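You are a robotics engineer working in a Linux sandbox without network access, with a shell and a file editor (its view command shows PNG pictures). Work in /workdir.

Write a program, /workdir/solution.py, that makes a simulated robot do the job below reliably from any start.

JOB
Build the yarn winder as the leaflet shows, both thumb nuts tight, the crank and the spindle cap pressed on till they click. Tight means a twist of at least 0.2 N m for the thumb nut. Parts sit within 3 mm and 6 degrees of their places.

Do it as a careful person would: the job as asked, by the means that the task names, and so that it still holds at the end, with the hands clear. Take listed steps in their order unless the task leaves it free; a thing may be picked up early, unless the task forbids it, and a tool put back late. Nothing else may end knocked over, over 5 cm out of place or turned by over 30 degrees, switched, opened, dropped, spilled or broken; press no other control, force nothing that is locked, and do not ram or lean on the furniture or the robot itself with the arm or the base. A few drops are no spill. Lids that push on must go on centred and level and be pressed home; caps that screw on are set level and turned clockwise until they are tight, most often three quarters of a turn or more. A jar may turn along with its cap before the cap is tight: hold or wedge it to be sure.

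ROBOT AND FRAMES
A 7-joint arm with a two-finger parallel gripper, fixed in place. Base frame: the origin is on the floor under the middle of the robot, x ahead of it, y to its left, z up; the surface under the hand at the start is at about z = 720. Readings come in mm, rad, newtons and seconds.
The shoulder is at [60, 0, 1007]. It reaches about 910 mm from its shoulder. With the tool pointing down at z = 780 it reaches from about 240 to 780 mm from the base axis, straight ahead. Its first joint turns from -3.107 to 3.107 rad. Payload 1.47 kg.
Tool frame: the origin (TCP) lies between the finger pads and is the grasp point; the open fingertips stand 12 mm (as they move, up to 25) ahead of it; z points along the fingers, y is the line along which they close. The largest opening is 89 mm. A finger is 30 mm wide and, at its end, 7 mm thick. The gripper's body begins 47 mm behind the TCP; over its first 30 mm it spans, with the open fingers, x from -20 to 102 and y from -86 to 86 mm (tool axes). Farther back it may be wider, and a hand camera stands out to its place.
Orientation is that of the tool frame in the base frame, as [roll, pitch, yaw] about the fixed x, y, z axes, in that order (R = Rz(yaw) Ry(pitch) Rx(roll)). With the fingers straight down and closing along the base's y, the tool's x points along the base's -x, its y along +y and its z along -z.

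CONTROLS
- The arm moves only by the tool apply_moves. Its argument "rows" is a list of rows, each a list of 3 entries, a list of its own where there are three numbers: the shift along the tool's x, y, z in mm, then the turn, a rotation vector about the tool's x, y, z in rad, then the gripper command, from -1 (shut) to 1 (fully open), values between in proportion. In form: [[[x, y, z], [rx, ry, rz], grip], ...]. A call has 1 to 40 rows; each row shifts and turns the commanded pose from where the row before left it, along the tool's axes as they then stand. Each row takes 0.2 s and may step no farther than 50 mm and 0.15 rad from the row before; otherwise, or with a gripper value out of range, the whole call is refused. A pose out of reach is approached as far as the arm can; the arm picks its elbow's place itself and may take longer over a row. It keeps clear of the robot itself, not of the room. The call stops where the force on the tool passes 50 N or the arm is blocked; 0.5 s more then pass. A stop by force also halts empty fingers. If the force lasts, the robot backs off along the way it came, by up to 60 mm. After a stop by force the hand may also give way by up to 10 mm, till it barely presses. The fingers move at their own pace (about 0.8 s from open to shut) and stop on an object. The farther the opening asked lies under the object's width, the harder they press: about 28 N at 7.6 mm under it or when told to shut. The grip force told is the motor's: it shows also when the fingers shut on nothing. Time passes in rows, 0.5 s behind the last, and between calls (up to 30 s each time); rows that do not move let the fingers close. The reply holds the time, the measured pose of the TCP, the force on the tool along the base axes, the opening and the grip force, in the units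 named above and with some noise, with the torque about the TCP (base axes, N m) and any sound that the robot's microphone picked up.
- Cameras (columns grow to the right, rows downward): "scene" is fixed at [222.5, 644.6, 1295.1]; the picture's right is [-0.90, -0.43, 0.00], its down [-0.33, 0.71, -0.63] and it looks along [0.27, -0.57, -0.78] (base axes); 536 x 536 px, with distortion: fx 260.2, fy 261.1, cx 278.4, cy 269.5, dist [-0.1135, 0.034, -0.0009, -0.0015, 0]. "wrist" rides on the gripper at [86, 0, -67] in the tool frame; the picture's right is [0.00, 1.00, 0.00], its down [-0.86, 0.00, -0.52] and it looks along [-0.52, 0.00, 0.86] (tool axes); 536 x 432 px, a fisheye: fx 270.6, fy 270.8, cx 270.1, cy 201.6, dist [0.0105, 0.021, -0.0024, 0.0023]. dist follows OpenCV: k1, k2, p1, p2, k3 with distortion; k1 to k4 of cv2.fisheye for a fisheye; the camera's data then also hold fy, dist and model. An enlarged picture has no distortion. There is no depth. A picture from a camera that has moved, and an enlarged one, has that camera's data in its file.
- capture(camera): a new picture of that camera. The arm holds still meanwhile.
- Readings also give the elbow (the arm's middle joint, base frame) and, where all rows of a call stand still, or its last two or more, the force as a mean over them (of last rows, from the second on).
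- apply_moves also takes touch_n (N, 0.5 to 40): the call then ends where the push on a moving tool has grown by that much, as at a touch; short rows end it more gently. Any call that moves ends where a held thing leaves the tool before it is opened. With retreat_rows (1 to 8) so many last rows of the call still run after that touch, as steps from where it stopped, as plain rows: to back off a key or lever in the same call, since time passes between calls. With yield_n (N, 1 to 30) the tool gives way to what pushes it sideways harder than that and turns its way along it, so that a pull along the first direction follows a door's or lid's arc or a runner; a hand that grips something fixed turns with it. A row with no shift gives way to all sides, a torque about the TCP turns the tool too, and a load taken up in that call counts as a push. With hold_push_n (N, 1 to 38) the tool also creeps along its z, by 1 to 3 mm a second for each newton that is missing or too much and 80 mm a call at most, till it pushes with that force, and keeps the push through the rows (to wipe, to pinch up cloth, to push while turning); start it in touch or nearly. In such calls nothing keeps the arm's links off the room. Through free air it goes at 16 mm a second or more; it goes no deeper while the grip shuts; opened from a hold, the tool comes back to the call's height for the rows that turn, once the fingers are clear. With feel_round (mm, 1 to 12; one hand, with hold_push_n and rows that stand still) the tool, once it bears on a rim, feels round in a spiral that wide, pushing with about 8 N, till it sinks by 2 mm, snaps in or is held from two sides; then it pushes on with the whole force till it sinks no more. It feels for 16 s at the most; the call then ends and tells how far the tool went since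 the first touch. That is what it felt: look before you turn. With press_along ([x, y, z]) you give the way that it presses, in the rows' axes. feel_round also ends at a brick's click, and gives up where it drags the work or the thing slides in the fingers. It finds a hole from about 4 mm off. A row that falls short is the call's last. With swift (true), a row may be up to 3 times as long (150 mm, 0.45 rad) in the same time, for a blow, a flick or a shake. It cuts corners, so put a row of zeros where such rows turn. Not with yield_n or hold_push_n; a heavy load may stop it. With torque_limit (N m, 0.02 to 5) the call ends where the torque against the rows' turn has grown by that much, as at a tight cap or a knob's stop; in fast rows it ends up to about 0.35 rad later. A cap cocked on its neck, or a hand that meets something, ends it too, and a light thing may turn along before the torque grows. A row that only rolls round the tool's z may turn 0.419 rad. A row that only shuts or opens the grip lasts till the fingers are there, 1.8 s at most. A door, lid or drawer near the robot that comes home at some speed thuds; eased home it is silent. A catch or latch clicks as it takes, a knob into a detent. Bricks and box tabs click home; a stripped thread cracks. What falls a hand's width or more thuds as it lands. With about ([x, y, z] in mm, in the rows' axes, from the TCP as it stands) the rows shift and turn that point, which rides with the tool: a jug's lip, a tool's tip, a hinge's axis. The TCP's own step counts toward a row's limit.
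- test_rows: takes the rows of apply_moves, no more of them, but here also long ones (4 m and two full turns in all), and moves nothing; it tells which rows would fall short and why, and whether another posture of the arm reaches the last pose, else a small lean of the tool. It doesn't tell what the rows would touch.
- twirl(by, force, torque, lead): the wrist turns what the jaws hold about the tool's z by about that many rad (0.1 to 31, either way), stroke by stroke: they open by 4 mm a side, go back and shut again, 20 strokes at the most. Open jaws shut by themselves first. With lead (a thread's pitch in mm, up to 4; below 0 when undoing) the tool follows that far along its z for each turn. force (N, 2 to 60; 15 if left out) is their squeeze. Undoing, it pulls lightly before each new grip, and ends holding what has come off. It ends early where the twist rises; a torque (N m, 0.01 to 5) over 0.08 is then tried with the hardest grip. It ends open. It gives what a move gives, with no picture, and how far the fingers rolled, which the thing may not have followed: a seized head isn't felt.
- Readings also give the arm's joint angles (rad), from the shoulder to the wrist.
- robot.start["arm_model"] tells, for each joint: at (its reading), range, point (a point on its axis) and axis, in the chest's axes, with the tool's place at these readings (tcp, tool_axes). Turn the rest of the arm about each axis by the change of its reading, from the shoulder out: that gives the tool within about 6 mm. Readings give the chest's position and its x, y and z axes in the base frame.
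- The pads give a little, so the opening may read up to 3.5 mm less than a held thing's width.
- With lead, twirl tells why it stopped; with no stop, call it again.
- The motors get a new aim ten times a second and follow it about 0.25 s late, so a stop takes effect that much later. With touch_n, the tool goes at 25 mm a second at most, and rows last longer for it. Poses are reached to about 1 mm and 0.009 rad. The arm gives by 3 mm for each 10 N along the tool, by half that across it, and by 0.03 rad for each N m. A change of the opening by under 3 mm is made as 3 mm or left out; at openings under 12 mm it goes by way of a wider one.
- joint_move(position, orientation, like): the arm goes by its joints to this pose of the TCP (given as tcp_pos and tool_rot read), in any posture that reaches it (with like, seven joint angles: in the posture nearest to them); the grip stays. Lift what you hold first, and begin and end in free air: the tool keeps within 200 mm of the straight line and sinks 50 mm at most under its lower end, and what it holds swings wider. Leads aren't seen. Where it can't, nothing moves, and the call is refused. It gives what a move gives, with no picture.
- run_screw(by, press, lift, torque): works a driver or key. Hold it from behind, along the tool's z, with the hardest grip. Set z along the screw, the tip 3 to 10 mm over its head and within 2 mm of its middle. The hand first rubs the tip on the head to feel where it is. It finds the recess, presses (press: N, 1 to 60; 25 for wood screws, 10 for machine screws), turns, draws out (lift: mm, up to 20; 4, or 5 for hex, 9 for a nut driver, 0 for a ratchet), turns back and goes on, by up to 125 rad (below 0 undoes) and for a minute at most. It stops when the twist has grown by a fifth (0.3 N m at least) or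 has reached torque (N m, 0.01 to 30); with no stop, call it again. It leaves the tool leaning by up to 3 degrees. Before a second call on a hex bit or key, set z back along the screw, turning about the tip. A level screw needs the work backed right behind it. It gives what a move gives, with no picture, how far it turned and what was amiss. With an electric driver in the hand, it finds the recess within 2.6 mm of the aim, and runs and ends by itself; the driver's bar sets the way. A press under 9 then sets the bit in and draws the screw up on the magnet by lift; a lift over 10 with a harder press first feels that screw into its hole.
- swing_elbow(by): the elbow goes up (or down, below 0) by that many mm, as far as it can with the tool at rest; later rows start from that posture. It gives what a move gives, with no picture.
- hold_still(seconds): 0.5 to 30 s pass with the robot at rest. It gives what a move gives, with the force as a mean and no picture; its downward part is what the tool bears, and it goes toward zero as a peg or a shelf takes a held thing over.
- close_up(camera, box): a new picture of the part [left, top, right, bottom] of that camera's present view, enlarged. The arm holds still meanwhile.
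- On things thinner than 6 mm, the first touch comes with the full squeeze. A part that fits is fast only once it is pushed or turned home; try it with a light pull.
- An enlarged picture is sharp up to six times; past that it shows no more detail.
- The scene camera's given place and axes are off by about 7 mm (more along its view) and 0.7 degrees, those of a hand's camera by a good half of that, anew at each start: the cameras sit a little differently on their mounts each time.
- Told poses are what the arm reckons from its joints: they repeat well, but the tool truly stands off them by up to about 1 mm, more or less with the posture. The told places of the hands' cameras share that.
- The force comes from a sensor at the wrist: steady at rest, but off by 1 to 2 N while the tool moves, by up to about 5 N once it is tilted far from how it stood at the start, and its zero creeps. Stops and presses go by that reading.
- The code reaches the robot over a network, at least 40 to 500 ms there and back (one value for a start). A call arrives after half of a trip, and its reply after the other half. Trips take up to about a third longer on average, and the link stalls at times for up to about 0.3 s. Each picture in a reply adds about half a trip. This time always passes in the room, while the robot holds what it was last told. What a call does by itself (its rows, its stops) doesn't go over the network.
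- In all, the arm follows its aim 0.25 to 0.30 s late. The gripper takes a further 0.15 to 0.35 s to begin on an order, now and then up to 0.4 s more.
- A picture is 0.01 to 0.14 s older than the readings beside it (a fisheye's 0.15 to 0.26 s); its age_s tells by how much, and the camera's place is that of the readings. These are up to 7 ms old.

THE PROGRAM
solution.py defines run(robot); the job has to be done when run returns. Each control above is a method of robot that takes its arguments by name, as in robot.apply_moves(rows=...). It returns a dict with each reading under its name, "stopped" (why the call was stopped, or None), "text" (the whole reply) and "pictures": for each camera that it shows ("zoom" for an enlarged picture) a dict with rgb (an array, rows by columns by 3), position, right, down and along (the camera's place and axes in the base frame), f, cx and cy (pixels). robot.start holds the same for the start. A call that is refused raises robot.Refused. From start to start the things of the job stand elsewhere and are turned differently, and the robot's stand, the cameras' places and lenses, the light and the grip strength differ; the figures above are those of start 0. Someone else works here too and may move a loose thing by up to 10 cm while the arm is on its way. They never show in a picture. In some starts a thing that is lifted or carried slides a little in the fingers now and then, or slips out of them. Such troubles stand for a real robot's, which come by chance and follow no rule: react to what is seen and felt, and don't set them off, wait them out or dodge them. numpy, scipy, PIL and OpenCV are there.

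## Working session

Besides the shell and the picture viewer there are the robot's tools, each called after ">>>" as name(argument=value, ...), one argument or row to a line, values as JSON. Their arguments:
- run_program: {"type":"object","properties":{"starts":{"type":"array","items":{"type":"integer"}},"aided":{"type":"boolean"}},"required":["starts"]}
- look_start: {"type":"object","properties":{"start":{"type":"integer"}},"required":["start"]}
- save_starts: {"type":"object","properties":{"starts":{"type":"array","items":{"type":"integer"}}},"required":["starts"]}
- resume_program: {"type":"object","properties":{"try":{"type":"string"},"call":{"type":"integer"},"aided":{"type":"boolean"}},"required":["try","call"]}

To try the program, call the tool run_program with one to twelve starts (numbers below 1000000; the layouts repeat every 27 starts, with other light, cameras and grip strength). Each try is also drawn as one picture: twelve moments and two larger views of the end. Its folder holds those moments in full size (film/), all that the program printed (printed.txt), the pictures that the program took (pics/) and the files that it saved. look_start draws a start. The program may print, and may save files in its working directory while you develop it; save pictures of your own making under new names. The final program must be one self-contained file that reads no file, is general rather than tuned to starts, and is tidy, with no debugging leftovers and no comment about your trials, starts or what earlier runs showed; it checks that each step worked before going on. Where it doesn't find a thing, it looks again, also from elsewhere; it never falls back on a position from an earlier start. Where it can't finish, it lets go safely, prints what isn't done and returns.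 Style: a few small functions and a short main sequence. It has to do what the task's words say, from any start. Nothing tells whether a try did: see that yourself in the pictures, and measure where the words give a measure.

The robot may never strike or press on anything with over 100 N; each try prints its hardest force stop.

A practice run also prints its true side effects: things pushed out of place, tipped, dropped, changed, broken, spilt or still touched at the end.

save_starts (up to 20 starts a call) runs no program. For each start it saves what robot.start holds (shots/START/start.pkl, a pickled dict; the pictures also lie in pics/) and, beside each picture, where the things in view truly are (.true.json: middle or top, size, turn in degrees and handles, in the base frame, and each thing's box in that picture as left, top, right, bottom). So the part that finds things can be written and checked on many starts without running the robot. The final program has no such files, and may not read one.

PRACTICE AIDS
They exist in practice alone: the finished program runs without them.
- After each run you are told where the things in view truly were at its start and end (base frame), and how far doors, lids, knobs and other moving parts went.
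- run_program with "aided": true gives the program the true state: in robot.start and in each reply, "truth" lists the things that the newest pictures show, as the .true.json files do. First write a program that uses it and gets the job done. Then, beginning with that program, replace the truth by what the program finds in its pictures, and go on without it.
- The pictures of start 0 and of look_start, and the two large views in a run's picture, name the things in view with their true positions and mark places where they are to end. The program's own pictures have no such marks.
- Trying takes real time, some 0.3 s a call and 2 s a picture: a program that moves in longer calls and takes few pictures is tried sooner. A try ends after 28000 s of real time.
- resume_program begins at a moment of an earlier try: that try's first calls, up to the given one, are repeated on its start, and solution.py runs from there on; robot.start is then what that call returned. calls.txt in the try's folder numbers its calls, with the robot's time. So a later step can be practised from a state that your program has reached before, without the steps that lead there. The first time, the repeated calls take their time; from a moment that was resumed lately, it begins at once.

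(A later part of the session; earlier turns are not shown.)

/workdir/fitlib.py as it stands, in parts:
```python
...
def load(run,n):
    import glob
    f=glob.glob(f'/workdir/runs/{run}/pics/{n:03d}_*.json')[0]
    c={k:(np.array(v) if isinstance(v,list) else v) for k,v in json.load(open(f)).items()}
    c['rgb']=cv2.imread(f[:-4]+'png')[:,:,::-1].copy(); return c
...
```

```bash
cd /workdir; ls; ls tmp runs; cat lib1.py
```

```text
fitlib.py
lib0.py
lib1.py
mont.py
pics
runs
shots
solution.py
start0
tmp
runs:
002_start1
004_start20
005_start20
006_start0
007_start0
008_start0
009_start0
010_start0
011_start8
012_start14

tmp:
a.png
b.png
col.py
fb.py
fb2.py
fp.py
fq.py
hand.py
m0.png
m12.png
m18.png
m6.png
pc.py
rect.py
x0.pkl
import numpy as np, cv2, pickle
from scipy.spatial.transform import Rotation as Rot
SH = np.array([60., 0, 1007])
def Rof(rpy): return Rot.from_euler('xyz', rpy).as_matrix()
def rz(a): return Rot.from_euler('z', a).as_matrix()
def tool(psi, t=0.0):
    c, s, ct, st = np.cos(psi), np.sin(psi), np.cos(t), np.sin(t)
    x = np.array([ct*c, ct*s, st]); z = np.array([st*c, st*s, -ct])
    return np.stack([x, np.cross(z, x), z], 1)
def az(p): return np.arctan2(p[1]-SH[1], p[0]-SH[0])
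def wrap(a): return (a+np.pi) % (2*np.pi) - np.pi
def stretch(p, R):
    f = np.array(p) - 246.8*R[:, 2] - SH
    a = f @ R[:, 2]; b = np.sqrt(max(f@f - a*a, 0))
    return np.hypot(a, b-76)
def heading(R):
    y = R[:, 1]; return np.arctan2(y[0], -y[1])
def tilt(R):
    h = heading(R); return np.arctan2(R[0,2]*np.cos(h)+R[1,2]*np.sin(h), -R[2,2])
def grip_cmd(w): return float(np.clip(w/88.8*2-1, -1, 1))
class Arm:
    def __init__(s, robot):
        s.r = robot; s.g = 1.0; s.note(robot.start); s.sync(); s.shots = []
    def note(s, rep):
        s.last = rep; s.mp = np.array(rep['tcp_pos'], float); s.mR = Rof(rep['tool_rot']); return rep
    def sync(s): s.p, s.R = s.mp.copy(), s.mR.copy()
    def show(s, tag=''):
        l = s.last
        print(tag, l['clock'], l['tcp_pos'], 'psi %.1f t %.1f' % (np.degrees(heading(s.mR)), np.degrees(tilt(s.mR))), 'err', np.round(s.mp-s.p, 1), np.round(1e3*Rot.from_matrix(s.mR@s.R.T).as_rotvec()), 'F', l['ft_force'], 'T', l['wrist_torque'], 'w', l['grip_width'], l['gripper_force'], l['stopped'], {k: v for k, v in l.items() if k not in KNOWN and not k.startswith('stop') and not k.startswith('joints')})
    def rows(s, poses):
        rows = []; p, R = s.p, s.R
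        for q, Q in poses:
            rows.append([[float(v) for v in R.T @ (q-p)], [float(v) for v in Rot.from_matrix(R.T @ Q).as_rotvec()], s.g]); p, R = q, Q
        return rows
    def path(s, p, R, step=45):
        p = np.array(p, float)
        a0, a1 = az(s.p), az(p)
        h0 = a0 + wrap(heading(s.R)-a0); h1 = a1 + wrap(heading(R)-a1)
        dh = h1 - h0
        rv = Rot.from_matrix(s.R.T @ rz(-dh) @ R).as_rotvec()
        n = int(max(1, np.ceil(np.linalg.norm(p-s.p)/step), np.ceil((abs(dh)+np.linalg.norm(rv))/0.14)))
        return [(s.p+(p-s.p)*k/n, rz(dh*k/n) @ s.R @ Rot.from_rotvec(rv*k/n).as_matrix()) for k in range(1, n+1)]
    def go(s, p, R=None, g=None, step=45, tag='', **kw):
        R = s.R if R is None else R
        if g is not None: s.g = g
        poses = s.path(p, R, step)
        for k in range(0, len(poses), 40):
            part = poses[k:k+40]
            s.note(s.r.apply_moves(rows=s.rows(part), **kw))
            s.p, s.R = part[-1]
            if s.last['stopped'] or np.linalg.norm(s.mp-s.p) > 4:
                s.show(tag+' SHORT'); s.sync(); return False
        s.show(tag); return True
    def home(s, p, R):
        a = az(p)
        s.note(s.r.joint_move(position=list(map(float,p)), orientation=list(map(float,Rot.from_matrix(R).as_euler('xyz'))), like=[a, 0.0, 0.0, 1.9, 0.0, 1.2, float(wrap(a-heading(R)))]))
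        s.p, s.R = np.array(p, float), R; s.show('home'); print(s.last['joint angles'])
    def keep(s, rep, name, tag):
        c = dict(rep['pictures'][name]); c['tcp'] = s.mp; c['R'] = s.mR; c['tag'] = tag; c['w'] = s.last['grip_width']; c['q'] = s.last['joint angles']
        if 'truth' in rep: c['truth'] = rep['truth']
        s.shots.append(c); return c
    def snap(s, tag=''): return s.keep(s.r.capture(camera='wrist'), 'wrist', tag)
    def zoom(s, P, mm, tag=''):
        cam = dict(s.r.start['pictures']['wrist']); R0 = Rof(s.r.start['tool_rot'])
        M = s.mR @ R0.T
        cam['position'] = s.mp + M @ (cam['position'] - s.r.start['tcp_pos'])
        for k in ('right', 'down', 'along'): cam[k] = M @ cam[k]
        u, v = project(cam, P)[0]
        h = np.clip(cam['f']*mm/np.linalg.norm(np.array(P) - cam['position'])/2, 30, 210)
        u = np.clip(u, h, 536-h); v = np.clip(v, h, 432-h)
        return s.keep(s.r.close_up(camera='wrist', box=[int(u-h), int(v-h), int(u+h), int(v+h)]), 'zoom', tag)
    def scene(s, P, mm, tag=''):
        cam = s.r.start['pictures']['scene']
        u, v = project(cam, P)[0]
        h = np.clip(cam['f']*mm/np.linalg.norm(np.array(P) - cam['position'])/2, 20, 260)
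        u = np.clip(u, h, 536-h); v = np.clip(v, h, 536-h)
        return s.keep(s.r.close_up(camera='scene', box=[int(u-h), int(v-h), int(u+h), int(v+h)]), 'zoom', tag)
    def save(s): pickle.dump(s.shots, open('shots.pkl', 'wb'))
KNOWN = {'stopped','text','clock','tcp_pos','tool_rot','ft_force','wrist_torque','grip_width','gripper_force','joint angles','elbow','chest position','chest axes','truth','pictures','scene','wrist','arm_model'}
def project(cam, P):
    P = np.atleast_2d(P) - cam['position']
    x, y, z = P @ cam['right'], P @ cam['down'], P @ cam['along']
    a, b = x/z, y/z
    d = cam.get('dist')
    if cam.get('model') == 'fisheye':
        r = np.hypot(x, y) + 1e-12; t = np.arctan2(r, z)
        k = t*(1 + d[0]*t**2 + d[1]*t**4 + d[2]*t**6 + d[3]*t**8)/r
        a, b = x*k, y*k
    elif d is not None:
        r2 = a*a + b*b; k = 1 + d[0]*r2 + d[1]*r2**2 + d[4]*r2**3
        a, b = a*k + 2*d[2]*a*b + d[3]*(r2 + 2*a*a), b*k + d[2]*(r2 + 2*b*b) + 2*d[3]*a*b
    return np.stack([cam['cx'] + cam['f']*a, cam['cy'] + cam.get('fy', cam['f'])*b], -1)
def view(P, psi, t, dist, off=0.0):
    R = tool(psi, t)
    al = np.array([-0.517,0,0.856]); dn = np.array([-0.856,0,-0.517])
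    d = R @ (al*np.cos(off) - dn*np.sin(off))
    return np.array(P) - d*dist - R @ np.array([86,0,-67.]), R
def rays(cam, uv):
    uv = np.atleast_2d(np.array(uv, float))
    a = (uv[:,0]-cam['cx'])/cam['f']; b = (uv[:,1]-cam['cy'])/cam.get('fy', cam['f'])
    d = cam.get('dist'); c = np.ones_like(a)
    if cam.get('model') == 'fisheye':
        r = np.hypot(a, b)+1e-12; t = r.copy()
        for _ in range(8): t = r/(1 + d[0]*t**2 + d[1]*t**4 + d[2]*t**6 + d[3]*t**8)
        a, b, c = a*np.sin(t)/r, b*np.sin(t)/r, np.cos(t)
    elif d is not None:
        a0, b0 = a, b
        for _ in range(12):
            r2 = a*a+b*b; k = 1 + d[0]*r2 + d[1]*r2**2 + d[4]*r2**3
            a, b = (a0 - 2*d[2]*a*b - d[3]*(r2+2*a*a))/k, (b0 - d[2]*(r2+2*b*b) - 2*d[3]*a*b)/k
    v = a[:,None]*cam['right'] + b[:,None]*cam['down'] + c[:,None]*cam['along']
    return v/np.linalg.norm(v, axis=1)[:,None]
def onz(cam, uv, z):
    v = rays(cam, uv); return cam['position'] + v*((z-cam['position'][2])/v[:,2])[:,None]
```

```bash
cd /workdir; cat fitlib.py; cat tmp/fb2.py; cat tmp/col.py; cat solution.py
```

```text
from lib1 import *
def rod(profile, x=0., y=0.): return ('rod', x, y, np.array(profile, float))
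def box(x0,x1,y0,y1,z0,z1): return ('box', np.array([x0,y0,z0],float), np.array([x1,y1,z1],float))
def ring(r,z,x=0.,y=0.): return ('ring', x, y, z, r)
def line(a,b): return ('line', np.array(a,float), np.array(b,float))
def circle(x,y,z,r,n=32):
    a=(np.arange(n)+.5)*2*np.pi/n; c,s=np.cos(a),np.sin(a)
    return np.stack([x+r*c,y+r*s,z+0*a],1), np.stack([-s,c,0*a],1)
def seg(a,b,n):
    a,b=np.array(a,float),np.array(b,float); k=(np.arange(n)[:,None]+.75)/(n+.5)
    return a+(b-a)*k, np.tile((b-a)/(np.linalg.norm(b-a)+1e-9),(n,1))
def outline(shape, eye, nl=30):
    E=[]
    for s in shape:
        if s[0]=='ring': E.append(circle(*s[1:]))
        elif s[0]=='line': E.append(seg(s[1],s[2],3))
        elif s[0]=='box':
            lo,hi=s[1],s[2]
            for ax in range(3):
                for i in (0,1):
                    for j in (0,1):
                        a=lo.copy(); o=[k for k in range(3) if k!=ax]
                        a[o[0]]=(lo,hi)[i][o[0]]; a[o[1]]=(lo,hi)[j][o[1]]
                        b=a.copy(); b[ax]=hi[ax]; E.append(seg(a,b,nl if ax<2 else 4))
        else:
            _,x,y,pr=s
            for z,r in pr: E.append(circle(x,y,z,r))
            d=np.hypot(eye[0]-x,eye[1]-y); a0=np.arctan2(eye[1]-y,eye[0]-x)
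            for (z0,r0),(z1,r1) in zip(pr[:-1],pr[1:]):
                if z1-z0<2.5: continue
                c=(r0+(r1-r0)*(eye[2]-z0)/(z1-z0))/d
                h=np.arccos(np.clip(c,-1,1))
                for a in (a0-h,a0+h):
                    P,T=seg([x+r0*np.cos(a),y+r0*np.sin(a),z0],[x+r1*np.cos(a),y+r1*np.sin(a),z1],8)
                    E.append((P,T*(abs(c)<0.9)))
    return np.vstack([e[0] for e in E]), np.vstack([e[1] for e in E])
def inside(shape,P,m=0.):
    out=np.zeros(P.shape[:-1],bool)
    for s in shape:
        if s[0]=='box': out|=np.all((P>s[1]-m)&(P<s[2]+m),-1)
        elif s[0]=='rod':
            pr=s[3]; z=P[...,2]
            out|=(z>pr[0,0]-m)&(z<pr[-1,0]+m)&(np.hypot(P[...,0]-s[1],P[...,1]-s[2])<np.interp(z,pr[:,0],pr[:,1])+m)
    return out
STEPS=np.concatenate([np.arange(.6,6,.6),np.arange(6,30,2),np.arange(30,170,4)])
def visible(shape,P,eye):
    d=eye-P; L=np.linalg.norm(d,axis=1)[:,None]; d/=L
    return ~(inside(shape,P[:,None]+d[:,None]*STEPS[None,:,None],-.12)&(STEPS[None]<L)).any(1)
def feat(cam):
    if 'feat' not in cam:
        cam['feat']=cv2.GaussianBlur(np.sqrt(cam['rgb'].astype(np.float32)+4),(0,0),0.8)
    return cam['feat']
def match(cam,P,T,reach):
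    uv=project(cam,P); t=project(cam,P+.1*T)-uv; L=np.linalg.norm(t,axis=1); t/=L[:,None]+1e-9
    n=np.stack([-t[:,1],t[:,0]],1)
    s=np.arange(-np.ceil(reach)-1,np.ceil(reach)+1.1,.5)
    g=uv[:,None]+n[:,None]*s[None,:,None]
    F=feat(cam); v=0
    for k in (-1,0,1):
        q=(g+k*t[:,None]).astype(np.float32); v=v+cv2.remap(F,q[...,0],q[...,1],cv2.INTER_LINEAR,borderMode=cv2.BORDER_REPLICATE)/3
    G=np.linalg.norm(v[:,2:]-v[:,:-2],axis=2); s=s[1:-1]
    pk=(G[:,1:-1]>=G[:,:-2])&(G[:,1:-1]>G[:,2:])
    sc=np.where(pk,np.minimum(G[:,1:-1],1.5)*np.exp(-.5*(s[1:-1]/reach*1.5)**2),0)
    i=sc.argmax(1)+1; r=np.arange(len(P)); a,b,c=G[r,i-1],G[r,i],G[r,i+1]
    off=s[i]+.25*(a-c)/np.minimum(a-2*b+c,-1e-6)
    H,W=F.shape[:2]
    ok=(sc.max(1)>0)&(L>1e-3)&(uv[:,0]>3)&(uv[:,1]>3)&(uv[:,0]<W-4)&(uv[:,1]<H-4)
    return uv+n*np.clip(off,-reach-1,reach+1)[:,None],n,np.where(ok,np.clip((b-.15)/.5,0,1),0)
def vote(cam,P,T,reach_mm):
    uv=project(cam,P); t=project(cam,P+.1*T)-uv; L=np.linalg.norm(t,axis=1); t/=L[:,None]+1e-9
    n=np.stack([-t[:,1],t[:,0]],1); F=feat(cam); H,W=F.shape[:2]
    ok=(L>1e-3)&(uv[:,0]>3)&(uv[:,1]>3)&(uv[:,0]<W-4)&(uv[:,1]<H-4)
    if ok.sum()<8: return uv,n,ok*0.
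    pxmm=cam['f']/np.median((P-cam['position'])@cam['along']); reach=reach_mm*pxmm
    st=max(1,reach/16); B=cv2.GaussianBlur(F,(0,0),st*.7)
    gx,gy=(cv2.Sobel(B,-1,*k,ksize=3,scale=st/4) for k in ((1,0),(0,1)))
    a=np.arange(-16,17)*st; sh=np.stack(np.meshgrid(a,a),-1).reshape(-1,2); sh=sh[np.hypot(*sh.T)<=reach+1]
    q=(uv[ok,None]+sh[None]).astype(np.float32); m=n[ok,None,None].astype(np.float32)
    X,Y=(cv2.remap(g,q[...,0],q[...,1],cv2.INTER_LINEAR) for g in (gx,gy))
    al=np.linalg.norm(X*m[...,0]+Y*m[...,1],axis=2); ac=np.linalg.norm(X*m[...,1]-Y*m[...,0],axis=2)
    sc=((al-ac)/(np.hypot(al,ac)+.6)).mean(0)
    return uv+sh[sc.argmax()],n,ok*1.
def solve(build,x,prior,reaches,verbose=False):
    """build(x) -> list of (cam, shape, R, p)"""
    x=np.array(x,float); x0=x.copy(); prior=np.array(prior,float)
    def pts(x):
        out=[]
        for cam,sh,R,p in build(x):
            eye=R.T@(cam['position']-p); P,T=outline(sh,eye); out.append((cam,sh,eye,P,P@R.T+p,T@R.T))
        return out
    for reach in reaches:
        M=[]
        for cam,sh,eye,P,W,T in pts(x):
            vis=visible(sh,P,eye); tgt,n,w=match(cam,W,T,abs(reach))
            if reach<0: w=w*0; tgt[vis],n[vis],w[vis]=vote(cam,W[vis],T[vis],-reach)
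            M.append((tgt,n,w*vis))
        def res(x): return np.concatenate([((project(c[0],c[4])-m[0])*m[1]).sum(1) for c,m in zip(pts(x),M)])
        w0=np.concatenate([m[2] for m in M]); r=res(x)
        J=np.stack([(res(x+np.eye(len(x))[k]*prior[k]*1e-3)-r)/(prior[k]*1e-3) for k in range(len(x))],1)
        dx=np.zeros(len(x))
        for it in range(6):
            e=r+J@dx; w=w0/(1+(e/max(.5,(reach/2 if reach>0 else -reach*4)*.7**it))**2)**2
            A=J.T@(J*w[:,None])+np.diag(1/prior**2)
            dx=-np.linalg.solve(A,J.T@(w*r)+(x-x0)/prior**2)
        x+=dx
        if verbose: print(reach,'n',w0.sum().round(),'inl',(w0*(abs(e)<.7)).sum().round(),'med',np.median(abs(e[w0>.5])).round(3))
    return x,np.sqrt(np.diag(np.linalg.inv(A)))
def draw(cam,sh,R,p,s=2,img=None):
    im=cv2.resize(cam['rgb'][:,:,::-1],None,fx=s,fy=s,interpolation=cv2.INTER_CUBIC) if img is None else img
    eye=R.T@(cam['position']-p); P,T=outline(sh,eye); v=visible(sh,P,eye)&(np.abs(T).sum(1)>0)
    for u in project(cam,P[v]@R.T+p):
        if abs(u).max()<3000: cv2.circle(im,(int(((u[0]+.5)*s-.5)*16),int(((u[1]+.5)*s-.5)*16)),14,(0,255,0),-1,cv2.LINE_AA,4)
    return im
def moved(cam,h,e=None):
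    """camera with mount correction h (shift in camera axes, turn in camera axes) and a world error e"""
    feat(cam); c=dict(cam); A=np.stack([cam['right'],cam['down'],cam['along']],1)
    U,_,V=np.linalg.svd(A); A=U@V
    c['position']=cam['position']+A@h[:3]; A=A@Rot.from_rotvec(h[3:6]).as_matrix()
    if e is not None:
        c['position']=c['position']+e[:3]; A=Rot.from_rotvec(e[3:]).as_matrix()@A
    c['right'],c['down'],c['along']=A.T
    return c
import json
def load(run,n):
    import glob
    f=glob.glob(f'/workdir/runs/{run}/pics/{n:03d}_*.json')[0]
    c={k:(np.array(v) if isinstance(v,list) else v) for k,v in json.load(open(f)).items()}
    c['rgb']=cv2.imread(f[:-4]+'png')[:,:,::-1].copy(); return c
def teeth(n,z,w0=2.1,w1=1.8,w2=.6):
    r=1.5*n; out=[]
    for k in range(n):
        R=rz(2*np.pi*k/n)
        for s in (-1,1):
            out+=[line(R@[r-3.5,s*w0,z],R@[r-.3,s*w1,z]),line(R@[r+.3,s*w1*.93,z],R@[r+2.5,s*w2,z])]
        out.append(line(R@rz(np.pi/n)@[r-3.75,-1.2,z],R@rz(np.pi/n)@[r-3.75,1.2,z]))
    return out
import sys; sys.path.insert(0,'/workdir')
from fitlib import *
S=pickle.load(open('runs/010_start0/shots.pkl','rb'))
D=dict(x0=-135,x1=180,W=56,H=22,p1=-110,r=-50,b=16.6,y=59.2,p2=110,s1=-120,s2=120,sy=42,sr=4.1,gx=158,gy=30,gr=11.8,hr=4.2,wr=8,wz=3,pr=4,pz=27,sp=7,spz=16,tr=2.8,tz=33,du=-.5,dv=-.5,fs=0,fu=0,fv=0)
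keys=list(D)
def base(d):
    H=d['H']
    sh=[box(d['x0'],d['x1'],-d['W'],d['W'],0,H)]
    for k in 'rby': sh.append(rod([(H,d['wr']),(H+d['wz'],d['wr']),(H+d['wz'],d['pr']),(H+d['pz'],d['pr'])],d[k]))
    for k in ('p1','p2'): sh.append(rod([(H,d['sp']),(H+d['spz'],d['sp']),(H+d['spz'],d['tr']),(H+d['tz'],d['tr'])],d[k]))
    for s in (-1,1):
        sh+=[ring(d['sr'],H+.8,d['s1'],s*d['sy']),ring(d['sr'],H+.8,d['s2'],s*d['sy']),ring(d['gr'],H+0.2,d['gx'],s*d['gy']),ring(d['hr'],H+0.2,d['gx'],s*d['gy'])]
    return sh
grp=[0,0,0,0,0,1,2,3,3,3,3,3,4,5,6,7]
def cam(c,x,d,e):
    c=moved(c,x[4:10],e); f=c.get('model')=='fisheye'; c['cx']+=d['fu' if f else 'du']; c['cy']+=d['fv' if f else 'dv']; c['f']*=1+d['fs']/100; return c
def build(x,dims=True,err=False):
    d=dict(zip(keys,x[10:10+len(keys)])) if dims else D
    sh=base(d); E=x[10+len(keys):].reshape(-1,6) if err else None
    return [(cam(c,x,d,E[g] if err else None),sh,rz(x[3]),x[:3]) for c,g in zip(S,grp)]
x=[442,428.8,720,-.7814,-3.7,1.2,-10.7,0.001,0,0]; pr=[10,10,1,.05,4,4,4,.01,.01,.01]
x,s=solve(lambda x:build(x,False),x,pr,[-3,4,3,2],True); print(x.round(4))
x,s=solve(build,list(x)+list(D.values()),pr+[1]*len(D),[3,2],True); print(x[:10].round(4)); print({k:round(float(v),2) for k,v in zip(keys,x[10:])})
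x,s=solve(lambda x:build(x,True,True),list(x)+[0]*48,pr+[1]*len(D)+[.3,.3,.3,.001,.001,.001]*8,[3,2,2],True)
print(x[:10].round(4),s[:10].round(4)); print({k:round(float(v),2) for k,v in zip(keys,x[10:])}); print((x[10+len(keys):].reshape(-1,6)*[1,1,1,1e3,1e3,1e3]).round(2))
import sys; sys.path.insert(0,'/workdir')
from fitlib import *
import matplotlib; matplotlib.use('Agg'); import matplotlib.pyplot as plt
out={}
def samp(c,P):
    uv=project(c,P)-.5; H,W=c['rgb'].shape[:2]
    ok=(uv[:,0]>2)&(uv[:,1]>2)&(uv[:,0]<W-3)&(uv[:,1]<H-3)&((P-c['position'])@c['along']>0)
    if ok.mean()<.9: return None
    uv=uv[ok].round().astype(int); return c['rgb'][uv[:,1],uv[:,0]].astype(float)
tabs=[]
for s in range(40):
    d=pickle.load(open(f'shots/{s}/start.pkl','rb'))
    for cn in ('scene','wrist'):
        c=d['pictures'][cn]; T=json.load(open(f'shots/{s}/pics/000_{cn}.true.json'))['things']
        g=np.stack(np.meshgrid(np.arange(250,800,10),np.arange(100,600,10),[720]),-1).reshape(-1,3).astype(float)
        uv=project(c,g); H,W=c['rgb'].shape[:2]; ok=(uv[:,0]>2)&(uv[:,1]>2)&(uv[:,0]<W-3)&(uv[:,1]<H-3); uv=uv[ok].astype(int)
        L=np.log(c['rgb'][uv[:,1],uv[:,0]]+4.); gr=(L[:,1]-L[:,0]>.08)&(L[:,1]-L[:,2]>-.05)
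        if gr.sum()<100: continue
        tab=np.median(L[gr],0); tabs.append((cn=='wrist',tab[0]-tab[1],tab[2]-tab[1],np.exp(tab[1])))
        def add(n,v):
            if v is not None:
                l=np.median(np.log(v+4),0)-tab; out.setdefault(n,[]).append((l[0]-l[1],l[2]-l[1],l.max(),cn=='wrist'))
        for t in T:
            n=t['name']; C=np.array(t['centre']); r={'red gear':(22,730),'blue gear':(13,730),'cone platter':(15,738),'winding cone':(3,760),'thumb nut':(7,734),'spindle cap':(3,732),'spindle gear':(9,730),'gear bridge':(6,738),'guide block':(10,744),'tall yarn guide':(1,760),'short yarn guide':(1,760),'leaflet':(30,850)}.get(n)
            if r and (cn=='wrist' or n in('red gear','blue gear','cone platter','winding cone','gear bridge','guide block')): add(n,samp(c,circle(C[0],C[1],r[1],r[0],12)[0]))
tabs=np.array(tabs)
for k in (0,1): print('table',k,np.percentile(tabs[tabs[:,0]==k,1:],[0,50,100],0).round(2).tolist())
fig,ax=plt.subplots(1,2,figsize=(16,8))
for i,(n,v) in enumerate(out.items()):
    v=np.array(v); print(n,len(v),np.median(v[:,:3],0).round(2))
    ax[0].scatter(v[:,0],v[:,1],label=n,s=14,color=plt.cm.tab20(i*5%20+i//4)); ax[1].scatter(v[:,0],v[:,2],s=14,color=plt.cm.tab20(i*5%20+i//4))
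ax[0].legend(); ax[0].grid(); ax[1].grid(); plt.tight_layout(); plt.savefig('tmp/a.png',dpi=80)
import numpy as np, cv2, pickle
from scipy.spatial.transform import Rotation as Rot
SH = np.array([60., 0, 1007])
def Rof(rpy): return Rot.from_euler('xyz', rpy).as_matrix()
def rz(a): return Rot.from_euler('z', a).as_matrix()
def tool(psi, t=0.0):
    c, s, ct, st = np.cos(psi), np.sin(psi), np.cos(t), np.sin(t)
    x = np.array([ct*c, ct*s, st]); z = np.array([st*c, st*s, -ct])
    return np.stack([x, np.cross(z, x), z], 1)
def az(p): return np.arctan2(p[1]-SH[1], p[0]-SH[0])
def wrap(a): return (a+np.pi) % (2*np.pi) - np.pi
def stretch(p, R):
    f = np.array(p) - 246.8*R[:, 2] - SH
    a = f @ R[:, 2]; b = np.sqrt(max(f@f - a*a, 0))
    return np.hypot(a, b-76)
def heading(R):
    y = R[:, 1]; return np.arctan2(y[0], -y[1])
def tilt(R):
    h = heading(R); return np.arctan2(R[0,2]*np.cos(h)+R[1,2]*np.sin(h), -R[2,2])
def grip_cmd(w): return float(np.clip(w/88.8*2-1, -1, 1))
class Arm:
    def __init__(s, robot):
        s.r = robot; s.g = 1.0; s.note(robot.start); s.sync(); s.shots = []
    def note(s, rep):
        s.last = rep; s.mp = np.array(rep['tcp_pos'], float); s.mR = Rof(rep['tool_rot']); return rep
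    def sync(s): s.p, s.R = s.mp.copy(), s.mR.copy()
    def show(s, tag=''):
        l = s.last
        print(tag, l['clock'], l['tcp_pos'], 'psi %.1f t %.1f' % (np.degrees(heading(s.mR)), np.degrees(tilt(s.mR))), 'err', np.round(s.mp-s.p, 1), np.round(1e3*Rot.from_matrix(s.mR@s.R.T).as_rotvec()), 'F', l['ft_force'], 'T', l['wrist_torque'], 'w', l['grip_width'], l['gripper_force'], l['stopped'], {k: v for k, v in l.items() if k not in KNOWN and not k.startswith('stop') and not k.startswith('joints')})
    def rows(s, poses):
        rows = []; p, R = s.p, s.R
        for q, Q in poses:
            rows.append([[float(v) for v in R.T @ (q-p)], [float(v) for v in Rot.from_matrix(R.T @ Q).as_rotvec()], s.g]); p, R = q, Q
        return rows
    def path(s, p, R, step=45):
        p = np.array(p, float)
        a0, a1 = az(s.p), az(p)
        h0 = a0 + wrap(heading(s.R)-a0); h1 = a1 + wrap(heading(R)-a1)
        dh = h1 - h0
        rv = Rot.from_matrix(s.R.T @ rz(-dh) @ R).as_rotvec()
        n = int(max(1, np.ceil(np.linalg.norm(p-s.p)/step), np.ceil((abs(dh)+np.linalg.norm(rv))/0.14)))
        return [(s.p+(p-s.p)*k/n, rz(dh*k/n) @ s.R @ Rot.from_rotvec(rv*k/n).as_matrix()) for k in range(1, n+1)]
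    def go(s, p, R=None, g=None, step=45, tag='', **kw):
        R = s.R if R is None else R
        if g is not None: s.g = g
        poses = s.path(p, R, step)
        for k in range(0, len(poses), 40):
            part = poses[k:k+40]
            s.note(s.r.apply_moves(rows=s.rows(part), **kw))
            s.p, s.R = part[-1]
            if s.last['stopped'] or np.linalg.norm(s.mp-s.p) > 4:
                s.show(tag+' SHORT'); s.sync(); return False
        s.show(tag); return True
    def home(s, p, R):
        a = az(p)
        s.note(s.r.joint_move(position=list(map(float,p)), orientation=list(map(float,Rot.from_matrix(R).as_euler('xyz'))), like=[a, 0.0, 0.0, 1.9, 0.0, 1.2, float(wrap(a-heading(R)))]))
        s.p, s.R = np.array(p, float), R; s.show('home'); print(s.last['joint angles'])
    def keep(s, rep, name, tag):
        c = dict(rep['pictures'][name]); c['tcp'] = s.mp; c['R'] = s.mR; c['tag'] = tag; c['w'] = s.last['grip_width']; c['q'] = s.last['joint angles']
        if 'truth' in rep: c['truth'] = rep['truth']
        s.shots.append(c); return c
    def snap(s, tag=''): return s.keep(s.r.capture(camera='wrist'), 'wrist', tag)
    def zoom(s, P, mm, tag=''):
        cam = dict(s.r.start['pictures']['wrist']); R0 = Rof(s.r.start['tool_rot'])
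        M = s.mR @ R0.T
        cam['position'] = s.mp + M @ (cam['position'] - s.r.start['tcp_pos'])
        for k in ('right', 'down', 'along'): cam[k] = M @ cam[k]
        u, v = project(cam, P)[0]
        h = np.clip(cam['f']*mm/np.linalg.norm(np.array(P) - cam['position'])/2, 30, 210)
        u = np.clip(u, h, 536-h); v = np.clip(v, h, 432-h)
        return s.keep(s.r.close_up(camera='wrist', box=[int(u-h), int(v-h), int(u+h), int(v+h)]), 'zoom', tag)
    def scene(s, P, mm, tag=''):
        cam = s.r.start['pictures']['scene']
        u, v = project(cam, P)[0]
        h = np.clip(cam['f']*mm/np.linalg.norm(np.array(P) - cam['position'])/2, 20, 260)
        u = np.clip(u, h, 536-h); v = np.clip(v, h, 536-h)
        return s.keep(s.r.close_up(camera='scene', box=[int(u-h), int(v-h), int(u+h), int(v+h)]), 'zoom', tag)
    def save(s): pickle.dump(s.shots, open('shots.pkl', 'wb'))
KNOWN = {'stopped','text','clock','tcp_pos','tool_rot','ft_force','wrist_torque','grip_width','gripper_force','joint angles','elbow','chest position','chest axes','truth','pictures','scene','wrist','arm_model'}
def project(cam, P):
    P = np.atleast_2d(P) - cam['position']
    x, y, z = P @ cam['right'], P @ cam['down'], P @ cam['along']
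    a, b = x/z, y/z
    d = cam.get('dist')
    if cam.get('model') == 'fisheye':
        r = np.hypot(x, y) + 1e-12; t = np.arctan2(r, z)
        k = t*(1 + d[0]*t**2 + d[1]*t**4 + d[2]*t**6 + d[3]*t**8)/r
        a, b = x*k, y*k
    elif d is not None:
        r2 = a*a + b*b; k = 1 + d[0]*r2 + d[1]*r2**2 + d[4]*r2**3
        a, b = a*k + 2*d[2]*a*b + d[3]*(r2 + 2*a*a), b*k + d[2]*(r2 + 2*b*b) + 2*d[3]*a*b
    return np.stack([cam['cx'] + cam['f']*a, cam['cy'] + cam.get('fy', cam['f'])*b], -1)
def view(P, psi, t, dist, off=0.0):
    R = tool(psi, t)
    al = np.array([-0.517,0,0.856]); dn = np.array([-0.856,0,-0.517])
    d = R @ (al*np.cos(off) - dn*np.sin(off))
    return np.array(P) - d*dist - R @ np.array([86,0,-67.]), R
def rays(cam, uv):
    uv = np.atleast_2d(np.array(uv, float))
    a = (uv[:,0]-cam['cx'])/cam['f']; b = (uv[:,1]-cam['cy'])/cam.get('fy', cam['f'])
    d = cam.get('dist'); c = np.ones_like(a)
    if cam.get('model') == 'fisheye':
        r = np.hypot(a, b)+1e-12; t = r.copy()
        for _ in range(8): t = r/(1 + d[0]*t**2 + d[1]*t**4 + d[2]*t**6 + d[3]*t**8)
        a, b, c = a*np.sin(t)/r, b*np.sin(t)/r, np.cos(t)
    elif d is not None:
        a0, b0 = a, b
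        for _ in range(12):
            r2 = a*a+b*b; k = 1 + d[0]*r2 + d[1]*r2**2 + d[4]*r2**3
            a, b = (a0 - 2*d[2]*a*b - d[3]*(r2+2*a*a))/k, (b0 - d[2]*(r2+2*b*b) - 2*d[3]*a*b)/k
    v = a[:,None]*cam['right'] + b[:,None]*cam['down'] + c[:,None]*cam['along']
    return v/np.linalg.norm(v, axis=1)[:,None]
def onz(cam, uv, z):
    v = rays(cam, uv); return cam['position'] + v*((z-cam['position'][2])/v[:,2])[:,None]
def run(robot):
    a = Arm(robot)
    D = np.radians
    cam = robot.start['pictures']['scene']
    a.home([400, 280, 1100], tool(D(36), 0))
    p = np.array([380., 150, 1280]); d = cam['position'] - p; h = np.arctan2(d[1], d[0])
    for psi, w in ((h-D(90), 89), (h, 89), (h, 26), (h-D(180), 26)):
        a.go(p, tool(psi), g=grip_cmd(w)); a.note(robot.hold_still(seconds=1.0))
        a.scene(p+[0,0,70], 330, 'hand')
    a.save()
```

View /workdir/start0/pics/000_scene.png

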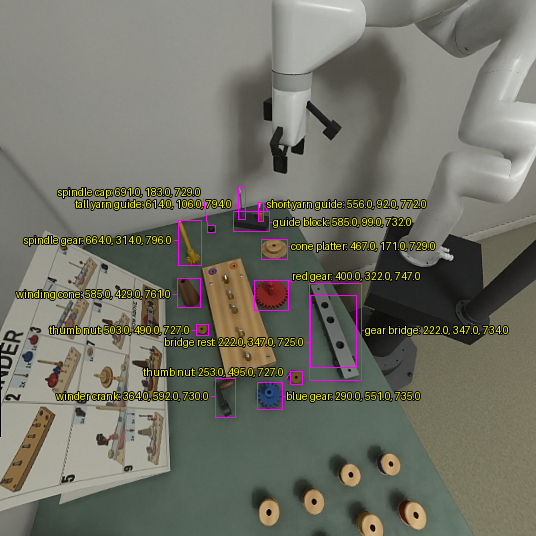

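```bash
cd /workdir; python3 - <<'E'
import json
for cn in ('scene',):
    T=json.load(open(f'shots/0/pics/000_{cn}.true.json'))
    for t in T['things']: print(t)
    print({k:v for k,v in T.items() if k!='things'})
E
sed -i '/matplotlib/d; /^fig,ax/d; /ax\[0\]/d' tmp/col.py; cat >> tmp/col.py <<'E'
    print('   ',np.percentile(v[:,:3],[5,95],0).round(2).T.tolist())
E
python3 tmp/col.py; ls runs/010_start0/pics runs/006_start0/pics runs/008_start0/pics runs/009_start0/pics| grep png | tr '\n' ' '
```

```text
{'name': 'red gear', 'centre': [400.0, 322.0, 747.0], 'size': [89.0, 89.0, 55.0], 'yaw': -25.0, 'tilt': 0, 'foot_top_z': [720.0, 775.0], 'box': [254, 280, 288, 310]}
{'name': 'blue gear', 'centre': [290.0, 551.0, 735.0], 'size': [53.0, 53.0, 30.0], 'yaw': -170.0, 'tilt': 0, 'foot_top_z': [720.0, 750.0], 'box': [257, 382, 282, 409]}
{'name': 'spindle gear', 'centre': [664.0, 314.0, 796.0], 'size': [41.0, 41.0, 153.0], 'yaw': 104.0, 'tilt': 0, 'foot_top_z': [720.0, 873.0], 'box': [178, 220, 201, 265]}
{'name': 'gear bridge', 'centre': [222.0, 347.0, 734.0], 'size': [250.0, 34.0, 8.0], 'yaw': -51.0, 'tilt': 0, 'foot_top_z': [730.0, 738.0], 'box': [309, 283, 361, 380]}
{'name': 'cone platter', 'centre': [467.0, 171.0, 729.0], 'size': [80.0, 80.0, 18.0], 'yaw': -134.0, 'tilt': 0, 'foot_top_z': [720.0, 738.0], 'box': [261, 239, 287, 259]}
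{'name': 'winding cone', 'centre': [585.0, 429.0, 761.0], 'size': [47.0, 47.0, 82.0], 'yaw': -2.0, 'tilt': 0, 'foot_top_z': [720.0, 802.0], 'box': [177, 278, 200, 307]}
{'name': 'tall yarn guide', 'centre': [614.0, 106.0, 794.0], 'size': [16.0, 20.0, 132.0], 'yaw': 13.0, 'tilt': 0, 'foot_top_z': [728.0, 860.0], 'box': [238, 187, 245, 219]}
{'name': 'short yarn guide', 'centre': [556.0, 92.0, 772.0], 'size': [16.0, 20.0, 87.0], 'yaw': 13.0, 'tilt': 0, 'foot_top_z': [728.0, 815.0], 'box': [258, 202, 263, 221]}
{'name': 'thumb nut', 'centre': [253.0, 495.0, 727.0], 'size': [26.0, 26.0, 14.0], 'yaw': 48.0, 'tilt': 0, 'foot_top_z': [720.0, 734.0], 'box': [290, 371, 302, 384]}
{'name': 'thumb nut', 'centre': [503.0, 490.0, 727.0], 'size': [26.0, 26.0, 14.0], 'yaw': 111.0, 'tilt': 0, 'foot_top_z': [720.0, 734.0], 'box': [196, 324, 208, 335]}
{'name': 'winder crank', 'centre': [364.0, 592.0, 730.0], 'size': [24.0, 70.0, 40.0], 'yaw': -57.0, 'tilt': 91, 'foot_top_z': [715.0, 745.0], 'box': [215, 378, 235, 417]}
{'name': 'spindle cap', 'centre': [691.0, 183.0, 729.0], 'size': [22.0, 22.0, 18.0], 'yaw': -101.0, 'tilt': 0, 'foot_top_z': [720.0, 738.0], 'box': [207, 225, 215, 232]}
{'name': 'guide block', 'centre': [585.0, 99.0, 732.0], 'size': [50.0, 110.0, 24.0], 'yaw': -77.0, 'tilt': 0, 'foot_top_z': [720.0, 744.0], 'box': [233, 211, 269, 231]}
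{'name': 'bridge rest', 'centre': [222.0, 347.0, 725.0], 'size': [182.0, 50.0, 10.0], 'yaw': -51.0, 'tilt': 0, 'foot_top_z': [720.0, 730.0], 'box': [310, 295, 356, 367]}
{'time_s': 0.0}
table 0 [[-0.21, -0.18, 56.0], [-0.16, -0.12, 83.0], [-0.1, -0.07, 120.0]]
table 1 [[-0.23, -0.21, 56.0], [-0.15, -0.12, 84.5], [-0.09, -0.05, 116.0]]
red gear 66 [1.19 0.05 0.74]
    [[0.91, 1.35], [-0.01, 0.08], [0.54, 1.12]]
blue gear 67 [-0.28  0.57  0.35]
    [[-0.41, -0.09], [0.33, 0.63], [0.07, 0.55]]
gear bridge 75 [0.12 0.1  0.45]
    [[0.1, 0.16], [0.04, 0.13], [-0.38, 0.91]]
cone platter 80 [ 0.36 -0.28  0.61]
    [[0.16, 0.4], [-0.33, 0.04], [-0.65, 0.89]]
winding cone 80 [ 0.47 -0.21 -0.06]
    [[0.15, 0.54], [-0.3, 0.0], [-0.71, 0.12]]
guide block 48 [ 0.12  0.13 -0.45]
    [[0.08, 0.48], [-0.15, 0.19], [-0.6, 0.18]]
spindle gear 40 [ 0.38 -1.24  0.39]
    [[0.15, 0.42], [-1.44, 0.05], [-0.81, 0.52]]
tall yarn guide 40 [ 0.53  0.74 -0.01]
    [[0.16, 0.64], [0.01, 0.86], [-0.82, 0.38]]
short yarn guide 40 [ 0.74 -0.63  0.46]
    [[0.17, 0.84], [-0.9, 0.06], [-0.85, 0.8]]
thumb nut 69 [ 0.35 -0.75  0.37]
    [[0.11, 0.41], [-0.85, -0.06], [-0.27, 0.89]]
spindle cap 38 [ 0.11  0.09 -0.56]
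    [[0.02, 0.17], [-0.02, 0.12], [-1.17, -0.18]]
leaflet 3 [ 0.16  0.06 -0.68]
    [[0.15, 0.17], [0.05, 0.06], [-0.88, 0.72]]
000_scene.png 000_wrist.png 003_wrist.png 008_wrist.png 009_zoom.png 014_wrist.png 015_zoom.png 020_wrist.png 021_zoom.png 026_wrist.png 027_zoom.png 031_wrist.png 032_zoom.png 037_wrist.png 038_zoom.png 043_wrist.png 044_zoom.png 049_wrist.png 050_zoom.png 055_wrist.png 056_zoom.png 061_wrist.png 062_zoom.png 067_wrist.png 068_zoom.png 073_wrist.png 000_scene.png 000_wrist.png 002_zoom.png 005_zoom.png 007_zoom.png 008_wrist.png 015_zoom.png 020_zoom.png 024_zoom.png 029_zoom.png 034_zoom.png 039_zoom.png 044_zoom.png 048_zoom.png 054_zoom.png 059_zoom.png 064_zoom.png 068_zoom.png 074_zoom.png 079_zoom.png 084_zoom.png 000_scene.png 000_wrist.png 003_zoom.png 005_zoom.png 006_zoom.png 007_zoom.png 009_zoom.png 012_zoom.png 014_zoom.png 015_zoom.png 016_zoom.png 017_zoom.png 020_zoom.png 022_zoom.png 025_zoom.png 027_zoom.png 034_zoom.png 052_zoom.png 000_scene.png 000_wrist.png 005_zoom.png 006_zoom.png 007_zoom.png 008_zoom.png 009_wrist.png 013_zoom.png 016_zoom.png 020_zoom.png 021_zoom.png 022_zoom.png 023_zoom.png 024_wrist.png 028_zoom.png 032_zoom.png 036_zoom.png 040_zoom.png 
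```

```bash
cd /workdir; python3 mont.py tmp/a.png 3 536 runs/010_start0/pics/005_zoom.png runs/010_start0/pics/009_wrist.png runs/010_start0/pics/024_wrist.png runs/009_start0/pics/012_zoom.png runs/009_start0/pics/020_zoom.png runs/009_start0/pics/027_zoom.png; ls runs/006_start0/pics | head -3; cat mont.py
```

```text
000_scene.json
000_scene.png
000_wrist.json
import cv2,glob,numpy as np,sys
def mont(files,out,cols=3,size=536,label=True):
    im=[]
    for x in files:
        a=cv2.imread(x); h,w=a.shape[:2]; s=size/max(h,w)
        a=cv2.resize(a,(int(w*s),int(h*s)),interpolation=cv2.INTER_AREA if s<1 else cv2.INTER_CUBIC)
        b=np.zeros((size,size,3),np.uint8); b[:a.shape[0],:a.shape[1]]=a
        if label: cv2.putText(b,x.split('/')[-1][:-4],(4,16),0,0.5,(255,255,255),1)
        im.append(b)
    while len(im)%cols: im.append(np.zeros_like(im[0]))
    cv2.imwrite(out,np.vstack([np.hstack(im[i:i+cols]) for i in range(0,len(im),cols)]))
if __name__=='__main__':
    mont(sys.argv[4:],sys.argv[1],int(sys.argv[2]),int(sys.argv[3]))
```

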